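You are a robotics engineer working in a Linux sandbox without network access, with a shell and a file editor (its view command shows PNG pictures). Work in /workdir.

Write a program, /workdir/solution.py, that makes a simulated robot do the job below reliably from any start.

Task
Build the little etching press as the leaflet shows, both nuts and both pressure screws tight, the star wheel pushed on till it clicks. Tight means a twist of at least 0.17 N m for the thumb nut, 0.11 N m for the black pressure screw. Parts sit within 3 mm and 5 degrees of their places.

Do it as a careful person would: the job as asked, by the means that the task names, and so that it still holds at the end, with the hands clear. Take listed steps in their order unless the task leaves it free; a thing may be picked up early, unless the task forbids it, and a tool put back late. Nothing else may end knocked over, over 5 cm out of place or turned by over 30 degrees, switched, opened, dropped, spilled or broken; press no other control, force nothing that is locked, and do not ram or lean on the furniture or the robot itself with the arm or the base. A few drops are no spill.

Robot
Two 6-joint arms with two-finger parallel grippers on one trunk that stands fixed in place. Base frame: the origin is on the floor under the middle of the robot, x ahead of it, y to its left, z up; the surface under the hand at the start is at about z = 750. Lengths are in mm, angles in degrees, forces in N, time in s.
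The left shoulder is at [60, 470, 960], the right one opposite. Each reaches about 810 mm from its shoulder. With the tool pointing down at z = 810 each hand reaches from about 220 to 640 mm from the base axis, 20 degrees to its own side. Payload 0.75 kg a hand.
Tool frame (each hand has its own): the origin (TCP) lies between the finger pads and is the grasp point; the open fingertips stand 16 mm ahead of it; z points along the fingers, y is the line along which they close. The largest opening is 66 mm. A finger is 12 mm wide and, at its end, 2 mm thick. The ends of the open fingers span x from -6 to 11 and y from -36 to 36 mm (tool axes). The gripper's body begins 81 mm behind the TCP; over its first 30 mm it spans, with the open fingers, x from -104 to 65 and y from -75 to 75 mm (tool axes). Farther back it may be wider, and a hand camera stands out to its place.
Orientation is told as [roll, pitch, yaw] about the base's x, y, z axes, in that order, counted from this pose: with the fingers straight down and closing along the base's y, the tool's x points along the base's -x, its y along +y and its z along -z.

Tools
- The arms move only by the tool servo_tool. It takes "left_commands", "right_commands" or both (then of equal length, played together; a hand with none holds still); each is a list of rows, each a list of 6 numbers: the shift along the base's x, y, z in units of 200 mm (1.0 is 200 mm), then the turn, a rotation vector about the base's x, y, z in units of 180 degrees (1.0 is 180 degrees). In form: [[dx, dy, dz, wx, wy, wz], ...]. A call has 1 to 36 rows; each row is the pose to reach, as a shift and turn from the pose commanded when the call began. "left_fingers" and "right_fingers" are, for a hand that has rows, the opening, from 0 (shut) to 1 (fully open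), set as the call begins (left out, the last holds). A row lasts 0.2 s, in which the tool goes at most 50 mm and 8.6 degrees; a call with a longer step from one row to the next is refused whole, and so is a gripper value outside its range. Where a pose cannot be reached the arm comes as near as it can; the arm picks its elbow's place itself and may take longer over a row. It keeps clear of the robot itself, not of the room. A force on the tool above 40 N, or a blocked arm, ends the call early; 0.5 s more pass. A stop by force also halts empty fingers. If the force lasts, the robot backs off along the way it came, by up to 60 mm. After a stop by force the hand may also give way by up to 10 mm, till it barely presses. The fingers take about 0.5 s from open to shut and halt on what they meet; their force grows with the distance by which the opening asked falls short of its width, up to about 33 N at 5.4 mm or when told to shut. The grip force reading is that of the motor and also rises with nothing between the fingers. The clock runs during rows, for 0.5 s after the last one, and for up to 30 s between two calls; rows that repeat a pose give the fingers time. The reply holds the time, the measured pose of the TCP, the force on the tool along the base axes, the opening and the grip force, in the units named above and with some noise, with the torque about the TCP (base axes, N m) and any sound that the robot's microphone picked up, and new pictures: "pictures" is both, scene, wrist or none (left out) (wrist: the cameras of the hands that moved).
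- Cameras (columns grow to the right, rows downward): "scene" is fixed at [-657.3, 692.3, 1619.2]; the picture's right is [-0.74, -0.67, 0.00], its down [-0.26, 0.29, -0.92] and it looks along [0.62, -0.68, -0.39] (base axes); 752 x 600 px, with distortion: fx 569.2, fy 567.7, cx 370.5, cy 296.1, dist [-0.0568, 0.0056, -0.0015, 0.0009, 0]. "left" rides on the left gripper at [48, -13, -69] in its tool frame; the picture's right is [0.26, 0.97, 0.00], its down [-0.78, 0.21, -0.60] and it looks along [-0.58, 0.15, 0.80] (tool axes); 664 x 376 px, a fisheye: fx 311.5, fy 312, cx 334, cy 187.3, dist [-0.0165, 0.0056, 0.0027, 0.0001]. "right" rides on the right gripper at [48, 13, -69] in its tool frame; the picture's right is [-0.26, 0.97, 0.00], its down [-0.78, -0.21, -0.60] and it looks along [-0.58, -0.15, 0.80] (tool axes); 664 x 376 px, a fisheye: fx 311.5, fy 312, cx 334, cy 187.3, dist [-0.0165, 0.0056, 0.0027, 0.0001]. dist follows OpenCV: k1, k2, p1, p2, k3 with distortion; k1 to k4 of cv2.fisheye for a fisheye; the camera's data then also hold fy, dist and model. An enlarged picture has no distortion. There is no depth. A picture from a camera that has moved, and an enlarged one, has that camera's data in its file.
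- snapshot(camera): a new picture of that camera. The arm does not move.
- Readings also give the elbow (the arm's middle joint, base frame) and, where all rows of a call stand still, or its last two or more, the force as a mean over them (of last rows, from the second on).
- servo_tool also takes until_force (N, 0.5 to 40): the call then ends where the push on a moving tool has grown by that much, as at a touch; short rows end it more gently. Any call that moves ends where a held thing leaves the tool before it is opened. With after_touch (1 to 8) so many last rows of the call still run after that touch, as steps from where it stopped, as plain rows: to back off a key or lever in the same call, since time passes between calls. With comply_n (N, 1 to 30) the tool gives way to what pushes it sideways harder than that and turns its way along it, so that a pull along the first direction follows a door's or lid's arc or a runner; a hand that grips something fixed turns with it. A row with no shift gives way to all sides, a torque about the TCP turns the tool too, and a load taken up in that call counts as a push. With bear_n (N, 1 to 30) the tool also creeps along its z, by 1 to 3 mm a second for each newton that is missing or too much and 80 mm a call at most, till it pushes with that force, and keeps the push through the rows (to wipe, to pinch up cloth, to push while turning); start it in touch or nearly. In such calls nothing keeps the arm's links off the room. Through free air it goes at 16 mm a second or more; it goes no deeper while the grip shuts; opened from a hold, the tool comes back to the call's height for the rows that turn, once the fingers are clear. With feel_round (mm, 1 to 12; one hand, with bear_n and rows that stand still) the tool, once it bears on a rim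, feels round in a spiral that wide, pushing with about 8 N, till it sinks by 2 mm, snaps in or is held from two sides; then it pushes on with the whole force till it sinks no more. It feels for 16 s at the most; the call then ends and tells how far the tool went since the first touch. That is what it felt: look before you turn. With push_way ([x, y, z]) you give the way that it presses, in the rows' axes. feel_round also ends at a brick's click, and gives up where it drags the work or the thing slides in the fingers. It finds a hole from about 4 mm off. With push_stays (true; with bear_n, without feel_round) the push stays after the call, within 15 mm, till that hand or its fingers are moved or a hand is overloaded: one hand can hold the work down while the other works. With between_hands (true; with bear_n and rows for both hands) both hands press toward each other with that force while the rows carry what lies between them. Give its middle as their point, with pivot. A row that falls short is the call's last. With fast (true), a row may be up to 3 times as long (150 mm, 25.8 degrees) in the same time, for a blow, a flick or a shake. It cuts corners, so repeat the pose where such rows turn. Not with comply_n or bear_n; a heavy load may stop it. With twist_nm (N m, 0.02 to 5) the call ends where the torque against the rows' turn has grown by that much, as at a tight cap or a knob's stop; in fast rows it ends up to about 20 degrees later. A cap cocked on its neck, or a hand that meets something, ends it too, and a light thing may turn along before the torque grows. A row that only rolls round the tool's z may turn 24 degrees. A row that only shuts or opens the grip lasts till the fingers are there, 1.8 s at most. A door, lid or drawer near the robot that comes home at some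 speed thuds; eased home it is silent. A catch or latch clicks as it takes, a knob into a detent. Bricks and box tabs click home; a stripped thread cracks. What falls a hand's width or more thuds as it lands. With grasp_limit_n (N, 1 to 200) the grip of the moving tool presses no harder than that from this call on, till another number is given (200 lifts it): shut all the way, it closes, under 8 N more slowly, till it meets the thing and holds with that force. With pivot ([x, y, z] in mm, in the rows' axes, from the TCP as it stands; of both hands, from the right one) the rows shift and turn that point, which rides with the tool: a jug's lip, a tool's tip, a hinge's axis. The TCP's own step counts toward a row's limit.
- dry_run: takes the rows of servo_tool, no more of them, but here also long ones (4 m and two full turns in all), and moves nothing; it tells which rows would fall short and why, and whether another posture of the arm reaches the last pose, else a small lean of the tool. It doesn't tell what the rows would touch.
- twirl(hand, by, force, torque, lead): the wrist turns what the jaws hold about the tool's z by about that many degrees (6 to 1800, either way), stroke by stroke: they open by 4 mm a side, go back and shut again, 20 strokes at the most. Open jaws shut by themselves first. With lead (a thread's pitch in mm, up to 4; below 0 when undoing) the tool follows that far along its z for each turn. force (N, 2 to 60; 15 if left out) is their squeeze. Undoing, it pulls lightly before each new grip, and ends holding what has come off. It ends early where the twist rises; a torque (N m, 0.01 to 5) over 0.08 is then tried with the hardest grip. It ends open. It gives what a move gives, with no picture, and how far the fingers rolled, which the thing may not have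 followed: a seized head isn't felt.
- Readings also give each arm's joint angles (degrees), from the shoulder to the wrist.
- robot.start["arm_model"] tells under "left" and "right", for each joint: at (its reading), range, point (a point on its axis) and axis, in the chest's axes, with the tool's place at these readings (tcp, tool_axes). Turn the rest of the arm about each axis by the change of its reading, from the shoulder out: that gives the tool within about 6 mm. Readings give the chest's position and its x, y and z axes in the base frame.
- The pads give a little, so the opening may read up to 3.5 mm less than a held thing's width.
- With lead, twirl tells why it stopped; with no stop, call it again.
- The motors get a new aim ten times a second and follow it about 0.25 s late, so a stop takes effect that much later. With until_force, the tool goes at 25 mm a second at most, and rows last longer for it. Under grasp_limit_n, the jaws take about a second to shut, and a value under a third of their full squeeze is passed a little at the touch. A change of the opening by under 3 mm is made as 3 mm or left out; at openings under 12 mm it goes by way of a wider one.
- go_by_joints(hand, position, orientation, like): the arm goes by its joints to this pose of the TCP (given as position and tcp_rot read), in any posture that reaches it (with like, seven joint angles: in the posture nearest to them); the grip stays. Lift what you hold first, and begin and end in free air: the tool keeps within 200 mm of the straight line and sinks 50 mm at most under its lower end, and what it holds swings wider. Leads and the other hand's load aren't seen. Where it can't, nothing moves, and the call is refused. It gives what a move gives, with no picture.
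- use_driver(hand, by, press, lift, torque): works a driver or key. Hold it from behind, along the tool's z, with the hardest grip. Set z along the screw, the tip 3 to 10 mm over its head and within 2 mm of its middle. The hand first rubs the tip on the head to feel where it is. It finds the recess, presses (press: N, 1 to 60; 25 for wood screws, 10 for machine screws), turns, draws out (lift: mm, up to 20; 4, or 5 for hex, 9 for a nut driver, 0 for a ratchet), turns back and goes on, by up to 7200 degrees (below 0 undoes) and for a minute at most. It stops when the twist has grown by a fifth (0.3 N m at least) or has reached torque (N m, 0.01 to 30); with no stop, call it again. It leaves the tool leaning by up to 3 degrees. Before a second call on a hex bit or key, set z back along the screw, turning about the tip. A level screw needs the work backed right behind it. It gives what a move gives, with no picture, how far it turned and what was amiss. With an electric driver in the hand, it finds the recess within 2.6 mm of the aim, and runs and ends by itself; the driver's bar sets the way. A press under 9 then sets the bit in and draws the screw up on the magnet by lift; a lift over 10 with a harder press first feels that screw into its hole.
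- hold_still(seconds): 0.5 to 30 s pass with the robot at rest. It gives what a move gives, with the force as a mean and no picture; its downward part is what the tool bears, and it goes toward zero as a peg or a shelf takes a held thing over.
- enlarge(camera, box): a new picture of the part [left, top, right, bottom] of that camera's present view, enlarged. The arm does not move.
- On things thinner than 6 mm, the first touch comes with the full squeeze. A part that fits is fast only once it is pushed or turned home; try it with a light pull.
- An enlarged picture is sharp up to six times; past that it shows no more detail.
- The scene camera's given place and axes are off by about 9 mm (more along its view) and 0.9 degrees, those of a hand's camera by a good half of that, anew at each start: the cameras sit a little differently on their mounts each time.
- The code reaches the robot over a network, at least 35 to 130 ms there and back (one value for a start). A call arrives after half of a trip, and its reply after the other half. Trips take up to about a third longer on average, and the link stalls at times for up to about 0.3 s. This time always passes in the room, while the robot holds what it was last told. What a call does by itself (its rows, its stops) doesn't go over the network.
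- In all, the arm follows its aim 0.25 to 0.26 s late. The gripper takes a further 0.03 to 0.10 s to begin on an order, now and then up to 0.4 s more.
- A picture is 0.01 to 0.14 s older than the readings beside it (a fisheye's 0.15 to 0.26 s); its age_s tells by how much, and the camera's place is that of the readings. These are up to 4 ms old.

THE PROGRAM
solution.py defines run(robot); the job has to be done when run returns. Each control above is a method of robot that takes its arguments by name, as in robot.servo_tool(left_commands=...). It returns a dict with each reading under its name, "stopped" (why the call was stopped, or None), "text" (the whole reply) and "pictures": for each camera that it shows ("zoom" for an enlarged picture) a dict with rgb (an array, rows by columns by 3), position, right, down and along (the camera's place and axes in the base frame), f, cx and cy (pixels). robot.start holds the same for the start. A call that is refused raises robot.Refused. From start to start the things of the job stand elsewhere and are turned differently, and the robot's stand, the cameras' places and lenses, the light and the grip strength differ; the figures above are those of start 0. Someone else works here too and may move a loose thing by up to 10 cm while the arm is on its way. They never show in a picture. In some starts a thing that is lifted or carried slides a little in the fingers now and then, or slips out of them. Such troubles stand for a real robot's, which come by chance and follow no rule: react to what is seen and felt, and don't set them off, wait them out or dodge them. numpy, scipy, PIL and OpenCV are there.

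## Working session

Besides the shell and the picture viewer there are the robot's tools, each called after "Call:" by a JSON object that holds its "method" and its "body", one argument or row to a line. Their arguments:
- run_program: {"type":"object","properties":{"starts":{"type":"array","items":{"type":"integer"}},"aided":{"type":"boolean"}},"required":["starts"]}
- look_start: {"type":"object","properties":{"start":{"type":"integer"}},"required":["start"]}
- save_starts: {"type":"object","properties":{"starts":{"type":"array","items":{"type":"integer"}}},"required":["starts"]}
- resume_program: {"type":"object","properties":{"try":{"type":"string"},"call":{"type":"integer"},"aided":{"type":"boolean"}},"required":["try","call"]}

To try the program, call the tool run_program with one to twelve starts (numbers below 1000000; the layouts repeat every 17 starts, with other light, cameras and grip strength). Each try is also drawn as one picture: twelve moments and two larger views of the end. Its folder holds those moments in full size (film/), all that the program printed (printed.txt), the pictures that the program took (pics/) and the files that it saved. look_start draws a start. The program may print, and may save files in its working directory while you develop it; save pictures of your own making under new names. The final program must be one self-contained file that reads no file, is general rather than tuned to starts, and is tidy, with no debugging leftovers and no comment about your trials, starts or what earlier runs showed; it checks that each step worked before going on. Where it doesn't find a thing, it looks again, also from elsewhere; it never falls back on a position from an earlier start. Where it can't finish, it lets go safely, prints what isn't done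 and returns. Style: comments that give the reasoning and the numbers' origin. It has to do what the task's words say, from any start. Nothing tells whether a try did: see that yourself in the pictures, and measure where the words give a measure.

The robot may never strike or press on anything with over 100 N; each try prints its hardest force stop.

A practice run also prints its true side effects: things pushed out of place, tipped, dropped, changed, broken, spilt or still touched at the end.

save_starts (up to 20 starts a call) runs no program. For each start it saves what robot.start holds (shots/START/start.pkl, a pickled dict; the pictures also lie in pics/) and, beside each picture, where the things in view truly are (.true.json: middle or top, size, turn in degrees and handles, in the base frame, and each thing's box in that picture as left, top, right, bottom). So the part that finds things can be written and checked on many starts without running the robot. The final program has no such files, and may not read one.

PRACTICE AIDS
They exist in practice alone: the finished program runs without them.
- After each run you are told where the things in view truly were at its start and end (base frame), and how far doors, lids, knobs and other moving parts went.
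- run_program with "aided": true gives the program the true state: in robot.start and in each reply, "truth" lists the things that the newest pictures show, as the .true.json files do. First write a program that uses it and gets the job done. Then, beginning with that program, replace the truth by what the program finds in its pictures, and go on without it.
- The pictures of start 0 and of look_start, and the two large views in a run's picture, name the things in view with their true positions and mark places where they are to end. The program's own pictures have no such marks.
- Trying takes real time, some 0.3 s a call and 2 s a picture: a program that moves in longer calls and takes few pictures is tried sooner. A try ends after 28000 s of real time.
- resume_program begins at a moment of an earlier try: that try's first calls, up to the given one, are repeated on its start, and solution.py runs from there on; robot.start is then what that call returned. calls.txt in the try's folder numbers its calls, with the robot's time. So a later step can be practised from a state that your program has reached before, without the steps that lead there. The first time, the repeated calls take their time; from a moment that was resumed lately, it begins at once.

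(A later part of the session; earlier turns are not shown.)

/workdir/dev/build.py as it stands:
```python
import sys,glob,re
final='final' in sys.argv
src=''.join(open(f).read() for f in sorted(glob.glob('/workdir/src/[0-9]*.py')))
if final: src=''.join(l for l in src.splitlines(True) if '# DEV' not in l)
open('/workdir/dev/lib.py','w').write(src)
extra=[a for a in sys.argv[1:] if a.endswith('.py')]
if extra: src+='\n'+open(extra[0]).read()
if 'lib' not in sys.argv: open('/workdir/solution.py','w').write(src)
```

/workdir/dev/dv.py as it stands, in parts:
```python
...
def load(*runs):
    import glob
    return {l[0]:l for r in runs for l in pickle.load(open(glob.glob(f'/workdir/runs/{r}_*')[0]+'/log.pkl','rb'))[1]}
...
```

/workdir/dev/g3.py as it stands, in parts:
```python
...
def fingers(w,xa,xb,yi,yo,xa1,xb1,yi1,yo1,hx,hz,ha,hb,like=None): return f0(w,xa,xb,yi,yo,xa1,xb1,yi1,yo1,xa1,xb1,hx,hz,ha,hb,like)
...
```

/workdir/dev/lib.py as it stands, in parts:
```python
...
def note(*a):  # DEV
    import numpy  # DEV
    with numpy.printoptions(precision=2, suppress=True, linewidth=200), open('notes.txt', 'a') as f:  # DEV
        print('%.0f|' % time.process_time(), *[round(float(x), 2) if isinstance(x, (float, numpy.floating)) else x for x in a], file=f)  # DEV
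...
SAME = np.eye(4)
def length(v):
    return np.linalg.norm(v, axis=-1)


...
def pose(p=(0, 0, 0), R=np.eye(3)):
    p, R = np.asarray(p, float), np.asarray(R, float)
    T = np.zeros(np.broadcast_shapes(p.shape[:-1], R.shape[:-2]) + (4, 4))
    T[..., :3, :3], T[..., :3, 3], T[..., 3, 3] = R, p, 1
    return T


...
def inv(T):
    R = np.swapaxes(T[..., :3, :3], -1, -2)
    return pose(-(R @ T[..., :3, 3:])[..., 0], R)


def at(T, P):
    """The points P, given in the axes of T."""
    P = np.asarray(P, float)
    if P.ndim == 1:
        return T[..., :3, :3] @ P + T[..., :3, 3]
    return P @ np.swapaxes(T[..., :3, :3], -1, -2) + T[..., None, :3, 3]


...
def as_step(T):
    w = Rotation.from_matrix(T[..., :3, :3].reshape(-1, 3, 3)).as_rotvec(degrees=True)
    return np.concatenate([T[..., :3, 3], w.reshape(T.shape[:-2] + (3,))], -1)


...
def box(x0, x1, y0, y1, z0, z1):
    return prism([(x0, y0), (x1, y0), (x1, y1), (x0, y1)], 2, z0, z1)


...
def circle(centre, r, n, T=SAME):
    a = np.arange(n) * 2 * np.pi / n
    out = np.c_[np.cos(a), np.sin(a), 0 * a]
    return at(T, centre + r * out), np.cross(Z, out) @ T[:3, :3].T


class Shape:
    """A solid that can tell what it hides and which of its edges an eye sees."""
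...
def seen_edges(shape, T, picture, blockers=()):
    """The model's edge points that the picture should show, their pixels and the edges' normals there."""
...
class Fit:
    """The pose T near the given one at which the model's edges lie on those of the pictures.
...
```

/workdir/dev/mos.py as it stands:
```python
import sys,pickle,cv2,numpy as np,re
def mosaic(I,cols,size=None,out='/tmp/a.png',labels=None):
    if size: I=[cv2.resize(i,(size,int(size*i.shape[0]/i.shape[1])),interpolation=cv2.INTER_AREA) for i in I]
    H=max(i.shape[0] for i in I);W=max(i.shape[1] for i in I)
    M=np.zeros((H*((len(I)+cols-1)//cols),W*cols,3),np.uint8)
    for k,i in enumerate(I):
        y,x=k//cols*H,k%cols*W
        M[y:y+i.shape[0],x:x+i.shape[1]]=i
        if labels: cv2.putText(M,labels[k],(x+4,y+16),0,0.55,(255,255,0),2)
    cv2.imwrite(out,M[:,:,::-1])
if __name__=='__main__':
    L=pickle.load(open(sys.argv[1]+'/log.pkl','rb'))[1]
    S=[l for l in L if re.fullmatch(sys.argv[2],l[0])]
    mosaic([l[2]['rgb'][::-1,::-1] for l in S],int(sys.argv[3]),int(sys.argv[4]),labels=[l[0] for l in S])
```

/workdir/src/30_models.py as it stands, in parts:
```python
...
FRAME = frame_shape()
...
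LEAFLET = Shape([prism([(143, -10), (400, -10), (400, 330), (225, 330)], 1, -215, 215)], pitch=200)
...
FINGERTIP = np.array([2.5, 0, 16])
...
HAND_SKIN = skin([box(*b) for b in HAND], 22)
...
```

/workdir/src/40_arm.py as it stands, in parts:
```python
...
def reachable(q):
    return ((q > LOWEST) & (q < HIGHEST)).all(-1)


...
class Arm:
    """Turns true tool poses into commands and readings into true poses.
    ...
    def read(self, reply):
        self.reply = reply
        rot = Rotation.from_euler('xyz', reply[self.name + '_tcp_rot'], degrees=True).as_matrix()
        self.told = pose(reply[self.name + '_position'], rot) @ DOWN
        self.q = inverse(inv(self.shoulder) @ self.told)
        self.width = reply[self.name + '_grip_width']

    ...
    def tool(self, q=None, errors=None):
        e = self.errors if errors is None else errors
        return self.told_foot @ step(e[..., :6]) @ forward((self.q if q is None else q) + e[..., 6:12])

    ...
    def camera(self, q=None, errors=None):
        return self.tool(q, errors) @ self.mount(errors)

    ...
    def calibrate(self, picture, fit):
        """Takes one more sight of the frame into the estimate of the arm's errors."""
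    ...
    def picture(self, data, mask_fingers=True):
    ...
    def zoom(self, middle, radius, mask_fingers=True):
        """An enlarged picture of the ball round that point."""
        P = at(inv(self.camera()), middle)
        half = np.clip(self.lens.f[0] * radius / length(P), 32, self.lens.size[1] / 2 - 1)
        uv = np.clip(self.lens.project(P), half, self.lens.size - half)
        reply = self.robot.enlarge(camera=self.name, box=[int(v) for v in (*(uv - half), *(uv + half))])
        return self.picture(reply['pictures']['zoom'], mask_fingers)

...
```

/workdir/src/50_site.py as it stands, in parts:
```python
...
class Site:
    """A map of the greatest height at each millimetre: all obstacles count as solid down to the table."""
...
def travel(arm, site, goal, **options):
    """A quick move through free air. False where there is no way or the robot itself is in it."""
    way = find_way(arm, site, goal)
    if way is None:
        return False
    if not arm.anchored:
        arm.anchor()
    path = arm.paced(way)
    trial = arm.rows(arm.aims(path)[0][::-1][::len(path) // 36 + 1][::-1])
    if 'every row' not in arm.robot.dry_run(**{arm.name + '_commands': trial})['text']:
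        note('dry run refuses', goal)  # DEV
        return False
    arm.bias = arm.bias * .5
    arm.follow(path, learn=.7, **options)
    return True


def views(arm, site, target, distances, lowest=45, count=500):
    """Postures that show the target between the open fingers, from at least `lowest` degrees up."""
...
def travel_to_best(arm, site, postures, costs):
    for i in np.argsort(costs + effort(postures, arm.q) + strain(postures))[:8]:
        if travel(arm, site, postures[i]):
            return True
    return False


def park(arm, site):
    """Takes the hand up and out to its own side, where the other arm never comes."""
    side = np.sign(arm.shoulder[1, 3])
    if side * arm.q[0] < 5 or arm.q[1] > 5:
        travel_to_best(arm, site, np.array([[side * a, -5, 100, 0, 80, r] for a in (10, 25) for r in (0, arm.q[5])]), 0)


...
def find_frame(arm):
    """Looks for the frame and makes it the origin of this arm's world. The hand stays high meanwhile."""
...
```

View /tmp/a.png

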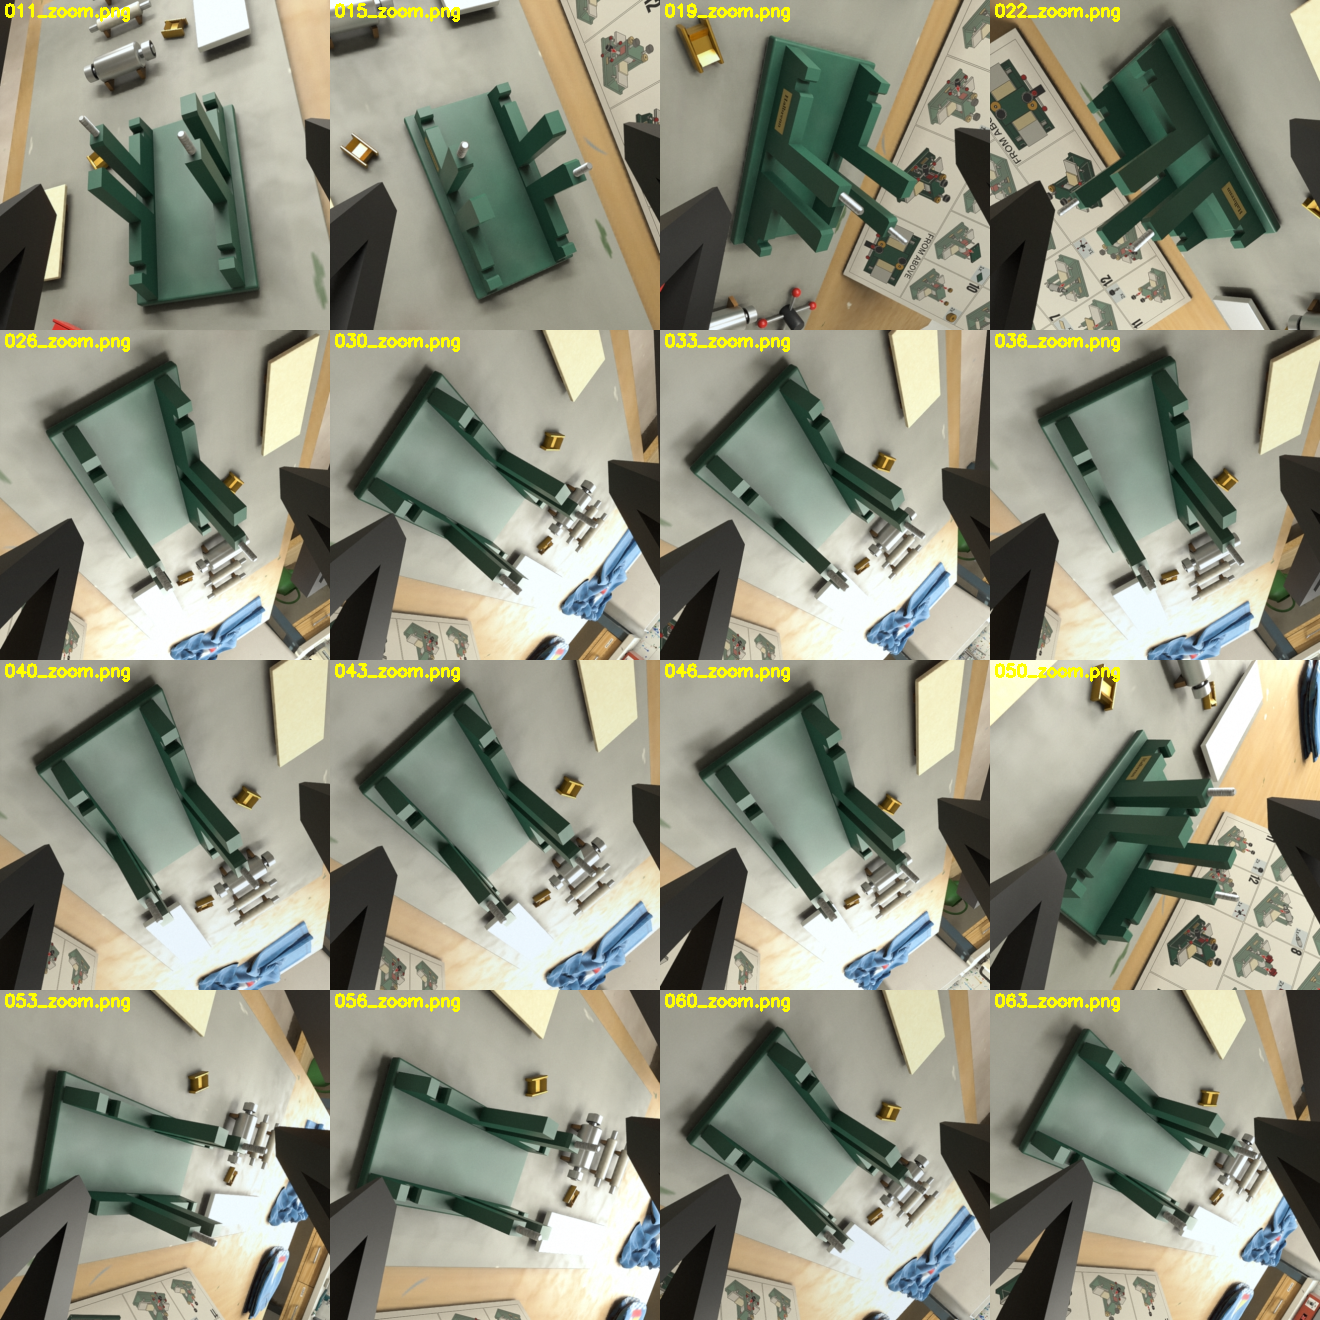

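```bash
cd /workdir/dev; python - <<'E'
import pickle,numpy as np
np.set_printoptions(precision=2,suppress=True,linewidth=200)
import sys; sys.path.insert(0,'/workdir/dev')
from lib import *
for k in (0,1):
    s=pickle.load(open(f'/workdir/shots/{k}/start.pkl','rb'))
    print(s['text'][:1500] if k==1 else '')
    for h in ('left','right'):
        print({a:(np.round(b,2).tolist() if not isinstance(b,str) else b) for a,b in s['pictures'][h].items() if a!='rgb'})
    print(s['arm_model']['right'])
E
```

```text
{'position': [232.7, 58.8, 1123.5], 'right': [-0.25, 0.97, 0.02], 'down': [0.78, 0.19, 0.59], 'along': [0.57, 0.17, -0.81], 'f': 311.5, 'cx': 334.0, 'cy': 187.3, 'fy': 312.0, 'dist': [-0.02, 0.01, 0.0, 0.0], 'model': 'fisheye', 'age_s': 0.17}
{'position': [293.2, -228.5, 1142.7], 'right': [0.25, 0.97, -0.01], 'down': [0.78, -0.2, 0.59], 'along': [0.57, -0.16, -0.81], 'f': 311.5, 'cx': 334.0, 'cy': 187.3, 'fy': 312.0, 'dist': [-0.02, 0.01, 0.0, 0.0], 'model': 'fisheye', 'age_s': 0.15}
{'at': [39.06, 1.15, 0.0, 86.14, 0.01, 93.79, 38.82], 'range': [[-175.0, 175.0], [-104.0, 70.0], [0.0, 0.0], [2.0, 178.0], [-175.0, 175.0], [-105.0, 126.0], [-175.0, 175.0]], 'point': [[60.0, -470.0, -48.1], [60.0, -470.0, 0.0], [60.0, -470.0, 0.0], [110.9, -428.7, 298.7], [266.0, -302.8, 308.2], [343.6, -239.8, 312.9], [342.0, -241.1, 208.2]], 'axis': [[0.0, 0.0, 1.0], [-0.6302, 0.7764, 0.0], [0.0, 0.0, 0.0], [-0.6302, 0.7764, 0.0], [0.7756, 0.6295, 0.0472], [-0.6302, 0.7764, 0.0001], [-0.0148, -0.0118, -0.9998]], 'slides': [False, False, False, False, False, False, False], 'tcp': [340.7, -242.2, 113.2], 'tool_axes': [[-0.9999, -0.0033, 0.014], [-0.0035, 0.9999, -0.0118], [-0.014, -0.0118, -0.9998]]}
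t: 0.0
left_position: [376.1, 284.6, 1021.2]
left_tcp_rot: [0.6, 0.8, -0.1]
left_wrist_force: [-0.3, 0.5, 0.5]
left_wrist_torque: [0.0, 0.01, 0.01]
left_grip_width: 65.9
left_grasp_force: 0.1
left_joint angles: [30.5, 2.4, 0.0, 94.5, -0.1, 84.1, 30.3]
left_elbow: [121.9, 433.0, 1257.0]
right_position: [342.4, -81.5, 1022.7]
right_tcp_rot: [-1.1, 0.8, 0.4]
right_wrist_force: [0.1, 0.2, 0.2]
right_wrist_torque: [-0.01, 0.01, -0.02]
right_grip_width: 65.9
right_grasp_force: 0.1
right_joint angles: [54.0, 26.2, 0.0, 60.1, 0.1, 95.1, 53.6]
right_elbow: [169.2, -319.9, 1202.9]
chest position: [0.0, -0.1, 960.1]
chest axes: [[1.0, 0.0, 0.0], [0.0, 1.0, 0.0], [0.0, 0.0, 1.0]]
{'position': [329.5, 271.7, 1091.2], 'right': [-0.25, 0.97, 0.01], 'down': [0.78, 0.2, 0.59], 'along': [0.57, 0.16, -0.81], 'f': 311.5, 'cx': 334.0, 'cy': 187.3, 'fy': 312.0, 'dist': [-0.02, 0.01, 0.0, 0.0], 'model': 'fisheye', 'age_s': 0.17}
{'position': [301.4, -68.6, 1084.0], 'right': [0.25, 0.97, -0.02], 'down': [0.79, -0.19, 0.59], 'along': [0.57, -0.16, -0.81], 'f': 311.5, 'cx': 334.0, 'cy': 187.3, 'fy': 312.0, 'dist': [-0.02, 0.01, 0.0, 0.0], 'model': 'fisheye', 'age_s': 0.2}
{'at': [53.97, 26.23, 0.0, 60.06, 0.05, 95.13, 53.56], 'range': [[-175.0, 175.0], [-104.0, 70.0], [0.0, 0.0], [2.0, 178.0], [-175.0, 175.0], [-105.0, 126.0], [-175.0, 175.0]], 'point': [[60.0, -470.0, -48.1], [60.0, -470.0, 0.0], [60.0, -470.0, 0.0], [169.4, -319.6, 242.8], [286.8, -158.1, 255.7], [345.5, -77.4, 262.2], [343.9, -79.5, 157.5]], 'axis': [[0.0, 0.0, 1.0], [-0.8087, 0.5882, 0.0], [0.0, 0.0, 0.0], [-0.8087, 0.5882, 0.0], [0.5869, 0.8071, 0.0646], [-0.8088, 0.5881, 0.0009], [-0.0153, -0.0195, -0.9997]], 'slides': [False, False, False, False, False, False, False], 'tcp': [342.5, -81.3, 62.5], 'tool_axes': [[-0.9999, -0.0063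, 0.0147], [-0.0066, 0.9998, -0.0194], [-0.0145, -0.0195, -0.9997]]}
```

```bash
cd /workdir/dev; cat ../runs/013_start1/pics/011_zoom.json 2>/dev/null | head -c 600; ls ../runs/013_start1/pics | grep zoom.png | tr '\n' ' '; cat t1.py; cat > dl.py <<'E'
import pickle,json,glob,sys,os,time
sys.path.insert(0,'/workdir/dev')
from lib import *
from mos import mosaic
np.set_printoptions(precision=2,suppress=True,linewidth=200)
def data(f):
    d=json.load(open(f[:-4]+'.json'));d['rgb']=cv2.imread(f)[:,:,::-1].copy();return d
def overlay(p,items,k=1,img=None):
    I=cv2.resize(p.rgb if img is None else img,None,fx=k,fy=k,interpolation=cv2.INTER_CUBIC)
    for n,(shape,T) in enumerate(items):
        _,uv,_=seen_edges(shape,T,p)
        for u in uv: cv2.circle(I,tuple(np.round(((u+.5)*k-.5)*8).astype(int)),5,[(0,255,255),(255,0,255),(255,255,0),(0,255,0)][n%4],-1,cv2.LINE_AA,3)
    if p.fingers is not None:
        c,_=cv2.findContours(cv2.resize(p.fingers.astype(np.uint8),None,fx=k,fy=k,interpolation=cv2.INTER_NEAREST),0,1);cv2.drawContours(I,c,-1,(0,128,255),1)
    return I
E
```

```text
{"position": [659.3, -176.5, 1053.5], "right": [0.7205, -0.3963, -0.5691], "down": [-0.6079, -0.7558, -0.2432], "along": [-0.3338, 0.5211, -0.7855], "f": 818.0, "cx": 338.6, "cy": 467.1, "age_s": 0.196}011_zoom.png 015_zoom.png 019_zoom.png 022_zoom.png 026_zoom.png 029_zoom.png 032_zoom.png 085_zoom.png 088_zoom.png 092_zoom.png 095_zoom.png 105_zoom.png 109_zoom.png 121_zoom.png 124_zoom.png import pickle,time
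from lib import *
from mos import mosaic
np.set_printoptions(precision=2,suppress=True,linewidth=200)
class R: start=pickle.load(open('../shots/7/start.pkl','rb'))
J,LOG=pickle.load(open('../runs/010_start7/log.pkl','rb'));D=pickle.load(open('k2.pkl','rb'))
out=[]
for h in('left','right'):
    a=Arm(R,h);a.told_foot=pose((-455,0,-760))@a.shoulder;print(a.shoulder[:3,3],a.q,sag(a.q))
    t=time.time()
    for (n,hh,z,r),d in zip(LOG,D):
        if hh!=h or d[4]<.55: continue
        p=a.picture(z,False);pred=p.camera@d[3]
        f=Fit(FRAME,pred,[p],[10,10,10,3,3,3],2)
        a.calibrate(p,f);print(n,'%.2f'%f.score,f.count,as_step(f.T)) if len(a.sights)<12 else 0
    print(time.time()-t,a.errors,np.sqrt(np.diag(a.doubt)))
    p=a.picture(R.start['pictures'][h]);im=p.rgb.copy();im[cv2.morphologyEx(p.fingers.astype(np.uint8),cv2.MORPH_GRADIENT,np.ones((2,2)))>0]=(255,0,255)
    for uv in seen_edges(FRAME,SAME,p)[1]: cv2.circle(im,tuple(uv.round().astype(int)),0,(255,255,0))
    out.append(cv2.resize(im[::-1,::-1],None,fx=1.3,fy=1.3))
    p=a.picture([l for l in LOG if l[1]==h][2][2]);im=p.rgb.copy();im[cv2.morphologyEx(p.fingers.astype(np.uint8),cv2.MORPH_GRADIENT,np.ones((2,2)))>0]=(255,0,255)
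    out.append(cv2.resize(im[::-1,::-1],(488,488)))
    pickle.dump(a.errors,open(f'err7{h}.pkl','wb'))
mosaic(out,2)
```

```bash
cd /workdir/dev; cat > c1.py <<'E'
from dl import *
run=sys.argv[1]
start,cal,out=pickle.load(open(f'../runs/{run}/survey.pkl','rb'))
class R: pass
R.start=start
F=sorted(glob.glob(f'../runs/{run}/pics/*zoom.png'))
for h in('right','left'):
    a=Arm(R,h);a.told_foot,a.errors=cal[h];b=Arm(R,h);b.told_foot=a.told_foot;b.errors=a.errors.copy()
    for f in F:
        p=a.picture(data(f))
        if length(p.camera[:3,3])>500 or not reachable(p.q): continue
        fit=max((Fit(FRAME,SAME,[p],[20,20,20,6,6,6],s) for s in(3,8)),key=lambda f:f.score)
        if fit.score<.6: continue
        print(f[-12:],p.q,'%.2f'%fit.score,as_step(fit.T),np.sqrt(np.diag(np.linalg.inv(fit.weight))))
        b.calibrate(p,fit)
    print(h,b.errors,'\n   ',np.sqrt(np.diag(b.doubt)))
    q,c,w=map(np.array,zip(*b.sights));m=as_step(c@inv(b.camera(q)));print(np.einsum('ni,nij,nj->n',m,w,m))
E
python c1.py 013_start1; python c1.py 013_start7
```

```text
011_zoom.png [ 16.12  65.43  23.55  58.7   71.06 128.01] 0.83 [ 0.27 -0.16  0.38  0.14 -0.01 -0.14] [0.07 0.13 0.14 0.07 0.04 0.04]
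015_zoom.png [ 60.43  35.44  71.74 -28.63  29.55 150.45] 0.84 [ 1.07 -2.23 -0.75 -0.27  0.01 -0.12] [0.11 0.05 0.15 0.04 0.06 0.04]
019_zoom.png [44.59 33.2  74.62 16.34 44.87 15.14] 0.85 [-0.13  0.06 -0.04 -0.01 -0.01  0.  ] [0.1  0.07 0.11 0.05 0.06 0.04]
022_zoom.png [ 68.53  48.95  53.22 -55.31  74.32 -36.1 ] 0.84 [0.31 0.36 0.15 0.06 0.04 0.12] [0.1  0.06 0.12 0.05 0.06 0.04]
026_zoom.png [ 72.04  69.71  18.28 -61.54  90.92 -62.78] 0.84 [-2.15 -0.74 -2.16  0.15  0.47 -0.15] [0.11 0.05 0.13 0.04 0.06 0.04]
029_zoom.png [ 53.58  30.68  93.44 -89.12  25.92 -25.33] 0.83 [-3.16  1.3   0.04  0.38  0.43  0.24] [0.08 0.11 0.11 0.06 0.05 0.04]
032_zoom.png [ 55.43  32.13  89.11 -95.9   23.54 -65.44] 0.84 [ 0.65  0.4   0.45 -0.29 -0.17  0.34] [0.08 0.09 0.13 0.06 0.05 0.04]
121_zoom.png [ 65.01  52.13  33.47 -17.89  69.74  98.72] 0.84 [-21.82   7.88  18.01  -1.7    0.01   3.06] [0.11 0.06 0.13 0.04 0.06 0.04]
124_zoom.png [ 68.3   34.66  80.03 -59.21  30.12 164.16] 0.83 [-20.88  -0.62  17.89  -2.67  -0.51   1.92] [0.13 0.05 0.11 0.04 0.06 0.04]
right [ 23.61 -19.61  -8.16  -0.53   0.97  -0.38  -0.    -0.99  -0.26   1.08  -0.63  -2.47   4.62   0.21 -20.61   0.14  -0.2   -0.28] 
    [0.68 0.88 0.73 0.1  0.12 0.09 0.01 0.19 0.09 0.02 0.03 0.6  0.63 0.29 0.38 0.04 0.35 0.47]
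[    8.69   668.03     1.64    23.16   822.52   908.03   141.34 33765.55 26364.96]
085_zoom.png [-12.17  47.47  53.84 -62.37  71.89 -86.01] 0.77 [-0.09 -1.45 -0.68  0.03  0.14  0.31] [0.05 0.1  0.16 0.07 0.04 0.04]
088_zoom.png [ -59.83   26.59   83.46   29.33   33.2  -129.02] 0.84 [-0.17  0.34  0.57 -0.08 -0.09  0.12] [0.11 0.05 0.12 0.04 0.06 0.04]
092_zoom.png [ -64.35   65.8    25.4    40.27   73.13 -143.04] 0.82 [-1.33 -1.   -0.48 -0.47 -0.09  0.43] [0.09 0.07 0.1  0.06 0.06 0.04]
095_zoom.png [ -16.48   26.7    98.73  -86.47   26.62 -128.8 ] 0.74 [ 0.59  0.31 -1.12  0.35 -0.03  0.16] [0.06 0.15 0.13 0.08 0.05 0.04]
105_zoom.png [ -10.82   67.66   21.93  -61.41   81.01 -121.98] 0.80 [ 0.65  0.3   1.    0.16 -0.41 -0.48] [0.07 0.09 0.12 0.06 0.05 0.04]
109_zoom.png [-10.16  68.36  21.01 -65.71  88.82 -90.66] 0.82 [-0.4  -0.14 -0.84  0.13  0.09 -0.21] [0.05 0.1  0.13 0.07 0.04 0.03]
121_zoom.png [-62.39  43.4   50.01  30.29  88.34  -2.95] 0.84 [-0.98 -0.63  0.7   0.19  0.12 -0.49] [0.11 0.05 0.13 0.04 0.06 0.04]
124_zoom.png [-71.73  57.22  41.41  50.85  98.7   10.12] 0.83 [-0.    0.09  0.11  0.06  0.01  0.04] [0.13 0.05 0.11 0.04 0.06 0.04]
left [  1.42  -2.9  -10.96   0.36   0.42  -0.17  -0.    -0.75   0.08   0.14   1.87   2.22  -0.04   4.45   2.45  -0.45   0.21   0.22] 
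    [0.61 0.6  0.57 0.1  0.09 0.08 0.01 0.14 0.05 0.02 0.03 0.6  0.54 0.29 0.33 0.05 0.36 0.47]
[183.08  52.32 400.59  94.63 233.59  41.77 246.08   2.58]
011_zoom.png [16.62 50.18 50.01 64.14 80.41 93.46] 0.79 [-0.14  0.04  0.26  0.1   0.03 -0.06] [0.06 0.1  0.14 0.06 0.04 0.03]
015_zoom.png [ 53.35  21.77  81.28  -0.72  34.29 145.18] 0.80 [ 0.27 -0.52 -0.11 -0.11 -0.01  0.05] [0.07 0.06 0.17 0.05 0.05 0.04]
019_zoom.png [ 76.59  56.01  35.53 -35.6   77.72 135.7 ] 0.83 [ 0.1   0.28 -0.56  0.13  0.04  0.04] [0.11 0.07 0.12 0.05 0.06 0.04]
022_zoom.png [ 80.17  42.87  62.7  -38.99  87.87  18.  ] 0.83 [-0.19  0.03  0.11  0.04  0.01  0.03] [0.13 0.05 0.1  0.04 0.06 0.04]
026_zoom.png [ 24.2   59.34  32.83  34.14  99.75 -62.47] 0.81 [-0.98 -0.47 -0.29 -0.1   0.11  0.16] [0.05 0.14 0.11 0.08 0.05 0.04]
030_zoom.png [ 21.36  48.86  56.18  42.22  88.89 -49.59] 0.78 [-0.21 -0.66 -0.66 -0.11 -0.04 -0.07] [0.05 0.16 0.12 0.09 0.04 0.04]
033_zoom.png [ 22.07  59.17  36.12  39.94 100.41 -51.87] 0.78 [-0.78 -1.23 -0.68 -0.21  0.01  0.19] [0.06 0.15 0.12 0.08 0.05 0.04]
036_zoom.png [ 21.93  54.37  39.61  33.    97.29 -68.74] 0.78 [-0.42 -0.78 -0.83 -0.14  0.06  0.04] [0.05 0.15 0.12 0.08 0.04 0.04]
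040_zoom.png [ 22.43  44.08  53.55  32.    90.73 -61.72] 0.79 [-0.66 -0.7  -1.18 -0.12  0.06 -0.04] [0.05 0.16 0.13 0.09 0.04 0.04]
043_zoom.png [ 20.85  47.43  49.9   35.7   94.89 -56.02] 0.78 [-0.52 -0.38 -1.57 -0.18  0.19 -0.1 ] [0.05 0.16 0.13 0.08 0.04 0.04]
046_zoom.png [ 24.04  58.45  36.23  36.12  97.97 -59.  ] 0.79 [-0.43 -0.98 -0.92 -0.19  0.03  0.05] [0.06 0.14 0.12 0.08 0.05 0.04]
050_zoom.png [ 42.08  15.36 117.87 101.91  25.47 -32.42] 0.84 [-0.12 -0.06  0.11 -0.08  0.   -0.01] [0.1  0.09 0.1  0.06 0.06 0.04]
053_zoom.png [ 21.43  48.06  63.12  51.23  84.62 -34.55] 0.80 [-0.61 -1.37 -0.8  -0.31 -0.11  0.13] [0.05 0.16 0.12 0.09 0.05 0.04]
056_zoom.png [ 18.93  52.21  46.18  45.75 100.17 -28.5 ] 0.80 [-0.5  -1.85 -1.2  -0.42 -0.1   0.12] [0.05 0.15 0.13 0.08 0.04 0.04]
060_zoom.png [ 23.25  51.33  48.84  38.61  92.54 -48.88] 0.78 [-0.41 -1.14 -1.07 -0.25 -0.03  0.04] [0.05 0.15 0.12 0.09 0.05 0.04]
063_zoom.png [ 27.03  63.25  30.86  41.08  99.68 -30.9 ] 0.80 [-0.46 -0.48 -0.78 -0.19  0.13 -0.2 ] [0.06 0.11 0.12 0.09 0.05 0.04]
right [-7.12  3.75 -9.31  0.04  0.12  0.09  0.    0.03 -0.24 -0.8  -0.67  2.31 -1.72  1.62 -0.76 -0.04 -0.44 -0.24] 
    [0.35 0.32 0.35 0.05 0.06 0.04 0.01 0.08 0.03 0.01 0.01 0.59 0.52 0.17 0.15 0.03 0.35 0.47]
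[95.5  24.32 18.5   4.12 65.9  12.17 23.21  3.21 14.21 37.96  1.75  7.36 28.34 64.03  9.83 31.72]
100_zoom.png [ -21.29   35.58   75.7   -57.39   56.7  -120.26] 0.79 [ 0.14  0.23  0.77 -0.03  0.02  0.04] [0.06 0.1  0.13 0.06 0.04 0.03]
103_zoom.png [ -75.07   20.06   86.31   40.39   40.57 -142.1 ] 0.84 [ 0.42  0.11 -0.04 -0.03  0.06  0.02] [0.12 0.05 0.14 0.04 0.06 0.03]
107_zoom.png [ -79.77   51.34   48.38   50.04   68.88 -151.7 ] 0.85 [ 0.26 -0.02 -1.51 -0.05  0.09 -0.01] [0.1  0.06 0.11 0.05 0.06 0.04]
111_zoom.png [-20.86  56.48  42.53 -46.49 101.53   0.24] 0.74 [-0.05  0.69 -0.32  0.21 -0.15 -0.05] [0.06 0.15 0.14 0.08 0.05 0.04]
115_zoom.png [-80.66  65.87  29.07  62.26 104.13  42.6 ] 0.84 [ 0.91 -0.91 -0.67 -0.06 -0.03 -0.25] [0.1  0.06 0.12 0.04 0.06 0.04]
118_zoom.png [-54.02  15.23 116.58 109.13  16.81   3.87] 0.78 [-0.15  0.24  0.1   0.04  0.05  0.07] [0.07 0.12 0.11 0.07 0.05 0.04]
122_zoom.png [-25.49  57.5   36.82 -30.03 101.29  42.91] 0.74 [-0.87  0.37  0.47  0.11 -0.02 -0.16] [0.06 0.14 0.12 0.08 0.05 0.04]
left [24.25 15.13 -9.11 -0.4   0.03  2.7   0.   -0.17  0.03 -7.88 -1.22 -0.52  2.99 -0.01  2.74  0.2   0.03 -0.04] 
    [0.42 0.46 0.44 0.07 0.08 0.06 0.01 0.12 0.05 0.01 0.02 0.59 0.53 0.2  0.24 0.03 0.35 0.48]
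[ 15.1   27.19  95.73  24.31 158.27   5.26  92.55]
```

```bash
cd /workdir; python - <<'E'
import re
s=open('src/50_site.py').read()
s=s.replace("""    if 'every row' not in arm.robot.dry_run(**{arm.name + '_commands': trial})['text']:
        note('dry run refuses', goal)  # DEV
""","""    text = arm.robot.dry_run(**{arm.name + '_commands': trial})['text']
    if 'every row' not in text:
        note('dry run refuses', arm.q, goal, len(trial), text)  # DEV
""")
open('src/50_site.py','w').write(s)
E
cat > dev/x_cal.py <<'E'
def run(robot):
    arms=[Arm(robot,h) for h in('left','right')]
    high=Site([(Shape([box(-499,399,-849,849,0,140)],pitch=900),SAME)])
    for a in arms: a.told_foot=pose((-500,0,-755))@a.shoulder
    park(arms[0],high)
    site=Site([(FRAME,SAME),(LEAFLET,SAME),(Shape([box(-499,399,-849,849,0,45)],pitch=900),SAME)])
    out=[];cal={}
    for a in arms[::-1]:
        find_frame(a);calibrate(a,site);note(a.name,a.reply['t'],len(a.sights),a.errors)
        cal[a.name]=(a.told_foot,a.errors)
        rng=np.random.default_rng(1)
        for k in range(26):
            q=views(a,site,FRAME.middle-15*Z,(215,380),45,1500)
            q=q[at(a.tool(q),np.vstack([HAND_SKIN,FINGERTIP]))[...,2].min(1)>150]
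            if not travel_to_best(a,site,q,rng.uniform(0,100,len(q))): continue
            q0=a.q.copy()
            p0=a.zoom(FRAME.middle-15*Z,125) if k<8 else None
            a.read(robot.hold_still(seconds=1))
            p=a.zoom(FRAME.middle-15*Z,125)
            r=[]
            for x in (p0,p):
                if x is not None:
                    f=max((Fit(FRAME,SAME,[x],[20,20,20,6,6,6],s) for s in(3,8)),key=lambda f:f.score)
                    r.append((x.q,inv(f.T)@x.camera,f.weight,f.score));note(k,x.q-q0,f.score,as_step(f.T))
            out.append((a.name,r,a.side.copy()))
        park(a,site);note(a.reply['t'])
    pickle.dump((robot.start,cal,out),open('cal.pkl','wb'))
E
cd dev; python build.py x_cal.py
```

```text
(no output)
```

Call:
{"method": "run_program", "body": {
  "starts": [1,0,10]
}}

```text
start 1: the program crashed; ended at 172 s after 288 calls; force stops 0; side effects: none; picture: runs/014_start1/film.png
truly, at the start (base frame, mm): short bearing block middle [370.0, 195.0, 766.0], turned -117.0 degrees; tall bearing block middle [418.0, -37.0, 773.0], turned -103.0 degrees; guide roller middle [480.0, 340.0, 775.0], turned -90.0 degrees; short bearing block middle [549.0, 464.0, 766.0], turned -176.0 degrees; tall bearing block middle [404.0, -283.0, 773.0], turned -76.0 degrees; guide roller middle [480.0, 405.0, 775.0], turned -90.0 degrees; lower roller middle [485.0, 250.0, 782.0], turned -90.0 degrees; long-shafted roller middle [485.0, -150.0, 782.0], turned -90.0 degrees; little press bed middle [610.0, 330.0, 773.0], turned -90.0 degrees; felt pad middle [385.0, 50.0, 772.0], turned -90.0 degrees; crosshead middle [500.0, -245.0, 773.0], turned -90.0 degrees; thumb nut middle [442.0, 46.0, 767.0], turned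 15.0 degrees; thumb nut middle [353.0, -42.0, 767.0], turned -89.0 degrees; black pressure screw middle [383.0, -128.0, 774.0], turned -119.0 degrees; black pressure screw middle [670.0, -283.0, 774.0], turned 73.0 degrees; little star wheel middle [612.0, -195.0, 778.0], turned -90.0 degrees
truly, at the end (base frame, mm): short bearing block middle [370.0, 195.0, 766.0], turned -117.0 degrees; tall bearing block middle [418.0, -37.0, 773.0], turned -103.0 degrees; guide roller middle [480.0, 340.0, 775.0], turned -90.0 degrees; short bearing block middle [549.0, 464.0, 766.0], turned -176.0 degrees; tall bearing block middle [404.0, -283.0, 773.0], turned -76.0 degrees; guide roller middle [480.0, 405.0, 775.0], turned -90.0 degrees; lower roller middle [485.0, 250.0, 782.0], turned -90.0 degrees; long-shafted roller middle [485.0, -150.0, 782.0], turned -90.0 degrees; little press bed middle [610.0, 330.0, 773.0], turned -90.0 degrees; felt pad middle [385.0, 50.0, 772.0], turned -90.0 degrees; crosshead middle [500.0, -245.0, 773.0], turned -90.0 degrees; thumb nut middle [442.0, 46.0, 767.0], turned 15.0 degrees; thumb nut middle [353.0, -42.0, 767.0], turned -89.0 degrees; black pressure screw middle [383.0, -128.0, 774.0], turned -119.0 degrees; black pressure screw middle [670.0, -283.0, 774.0], turned 73.0 degrees; little star wheel middle [612.0, -195.0, 778.0], turned -90.0 degrees
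Traceback (most recent call last):
  File "solution.py", line 973, in run
    find_frame(a);calibrate(a,site);note(a.name,a.reply['t'],len(a.sights),a.errors)
                  ~~~~~~~~~^^^^^^^^
  File "solution.py", line 963, in calibrate
    raise Trouble(f'the {arm.name} hand sees the frame too seldom to be calibrated')
<run_path>.Trouble: the left hand sees the frame too seldom to be calibrated

start 0: the program crashed; ended at 45 s after 58 calls; force stops 0; side effects: none; picture: runs/014_start0/film.png
truly, at the start (base frame, mm): short bearing block middle [449.0, 49.0, 766.0], turned -59.0 degrees; tall bearing block middle [352.0, 3.0, 773.0], turned 55.0 degrees; guide roller middle [480.0, 190.0, 775.0], turned -90.0 degrees; short bearing block middle [378.0, 246.0, 766.0], turned 168.0 degrees; tall bearing block middle [437.0, -532.0, 763.0], turned 170.0 degrees; guide roller middle [480.0, 255.0, 775.0], turned -90.0 degrees; lower roller middle [485.0, 100.0, 782.0], turned -90.0 degrees; long-shafted roller middle [484.0, -300.0, 782.0], turned -90.0 degrees; little press bed middle [610.0, 180.0, 773.0], turned -90.0 degrees; felt pad middle [385.0, -100.0, 772.0], turned -90.0 degrees; crosshead middle [500.0, -395.0, 773.0], turned -90.0 degrees; thumb nut middle [363.0, -420.0, 767.0], turned 47.0 degrees; thumb nut middle [365.0, -319.0, 767.0], turned 104.0 degrees; black pressure screw middle [417.0, -415.0, 774.0], turned 58.0 degrees; black pressure screw middle [594.0, -508.0, 774.0], turned 44.0 degrees; little star wheel middle [612.0, -345.0, 778.0], turned -90.0 degrees
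truly, at the end (base frame, mm): short bearing block middle [449.0, 49.0, 766.0], turned -59.0 degrees; tall bearing block middle [352.0, 3.0, 773.0], turned 55.0 degrees; guide roller middle [480.0, 190.0, 775.0], turned -90.0 degrees; short bearing block middle [378.0, 246.0, 766.0], turned 168.0 degrees; tall bearing block middle [437.0, -532.0, 763.0], turned 170.0 degrees; guide roller middle [480.0, 255.0, 775.0], turned -90.0 degrees; lower roller middle [485.0, 100.0, 782.0], turned -90.0 degrees; long-shafted roller middle [484.0, -300.0, 782.0], turned -90.0 degrees; little press bed middle [610.0, 180.0, 773.0], turned -90.0 degrees; felt pad middle [385.0, -100.0, 772.0], turned -90.0 degrees; crosshead middle [500.0, -395.0, 773.0], turned -90.0 degrees; thumb nut middle [363.0, -420.0, 767.0], turned 47.0 degrees; thumb nut middle [365.0, -319.0, 767.0], turned 104.0 degrees; black pressure screw middle [417.0, -415.0, 774.0], turned 58.0 degrees; black pressure screw middle [594.0, -508.0, 774.0], turned 44.0 degrees; little star wheel middle [612.0, -345.0, 778.0], turned -90.0 degrees
Traceback (most recent call last):
  File "solution.py", line 973, in run
    find_frame(a);calibrate(a,site);note(a.name,a.reply['t'],len(a.sights),a.errors)
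                  ~~~~~~~~~^^^^^^^^
  File "solution.py", line 963, in calibrate
    raise Trouble(f'the {arm.name} hand sees the frame too seldom to be calibrated')
<run_path>.Trouble: the right hand sees the frame too seldom to be calibrated

start 10: the program crashed; ended at 45 s after 58 calls; force stops 0; side effects: none; picture: runs/014_start10/film.png
truly, at the start (base frame, mm): short bearing block middle [349.0, 241.0, 766.0], turned 136.0 degrees; tall bearing block middle [289.0, -69.0, 773.0], turned -107.0 degrees; guide roller middle [430.0, 440.0, 775.0], turned -90.0 degrees; short bearing block middle [343.0, 445.0, 766.0], turned -84.0 degrees; tall bearing block middle [483.0, -288.0, 759.0], turned -41.0 degrees; guide roller middle [430.0, 505.0, 775.0], turned -90.0 degrees; lower roller middle [435.0, 350.0, 782.0], turned -90.0 degrees; long-shafted roller middle [435.0, -50.0, 782.0], turned -90.0 degrees; little press bed middle [560.0, 430.0, 773.0], turned -90.0 degrees; felt pad middle [335.0, 150.0, 772.0], turned -90.0 degrees; crosshead middle [450.0, -145.0, 773.0], turned -90.0 degrees; thumb nut middle [394.0, -244.0, 767.0], turned -174.0 degrees; thumb nut middle [345.0, -171.0, 767.0], turned -115.0 degrees; black pressure screw middle [349.0, 37.0, 774.0], turned 141.0 degrees; black pressure screw middle [533.0, -79.0, 774.0], turned -103.0 degrees; little star wheel middle [600.0, -241.0, 778.0], turned 175.0 degrees
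truly, at the end (base frame, mm): short bearing block middle [349.0, 241.0, 766.0], turned 136.0 degrees; tall bearing block middle [289.0, -69.0, 773.0], turned -107.0 degrees; guide roller middle [430.0, 440.0, 775.0], turned -90.0 degrees; short bearing block middle [343.0, 445.0, 766.0], turned -84.0 degrees; tall bearing block middle [483.0, -288.0, 759.0], turned -41.0 degrees; guide roller middle [430.0, 505.0, 775.0], turned -90.0 degrees; lower roller middle [435.0, 350.0, 782.0], turned -90.0 degrees; long-shafted roller middle [435.0, -50.0, 782.0], turned -90.0 degrees; little press bed middle [560.0, 430.0, 773.0], turned -90.0 degrees; felt pad middle [335.0, 150.0, 772.0], turned -90.0 degrees; crosshead middle [450.0, -145.0, 773.0], turned -90.0 degrees; thumb nut middle [394.0, -244.0, 767.0], turned -174.0 degrees; thumb nut middle [345.0, -171.0, 767.0], turned -115.0 degrees; black pressure screw middle [349.0, 37.0, 774.0], turned 141.0 degrees; black pressure screw middle [533.0, -79.0, 774.0], turned -103.0 degrees; little star wheel middle [600.0, -241.0, 778.0], turned 175.0 degrees
Traceback (most recent call last):
  File "solution.py", line 973, in run
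    find_frame(a);calibrate(a,site);note(a.name,a.reply['t'],len(a.sights),a.errors)
                  ~~~~~~~~~^^^^^^^^
  File "solution.py", line 963, in calibrate
    raise Trouble(f'the {arm.name} hand sees the frame too seldom to be calibrated')
<run_path>.Trouble: the right hand sees the frame too seldom to be calibrated
```

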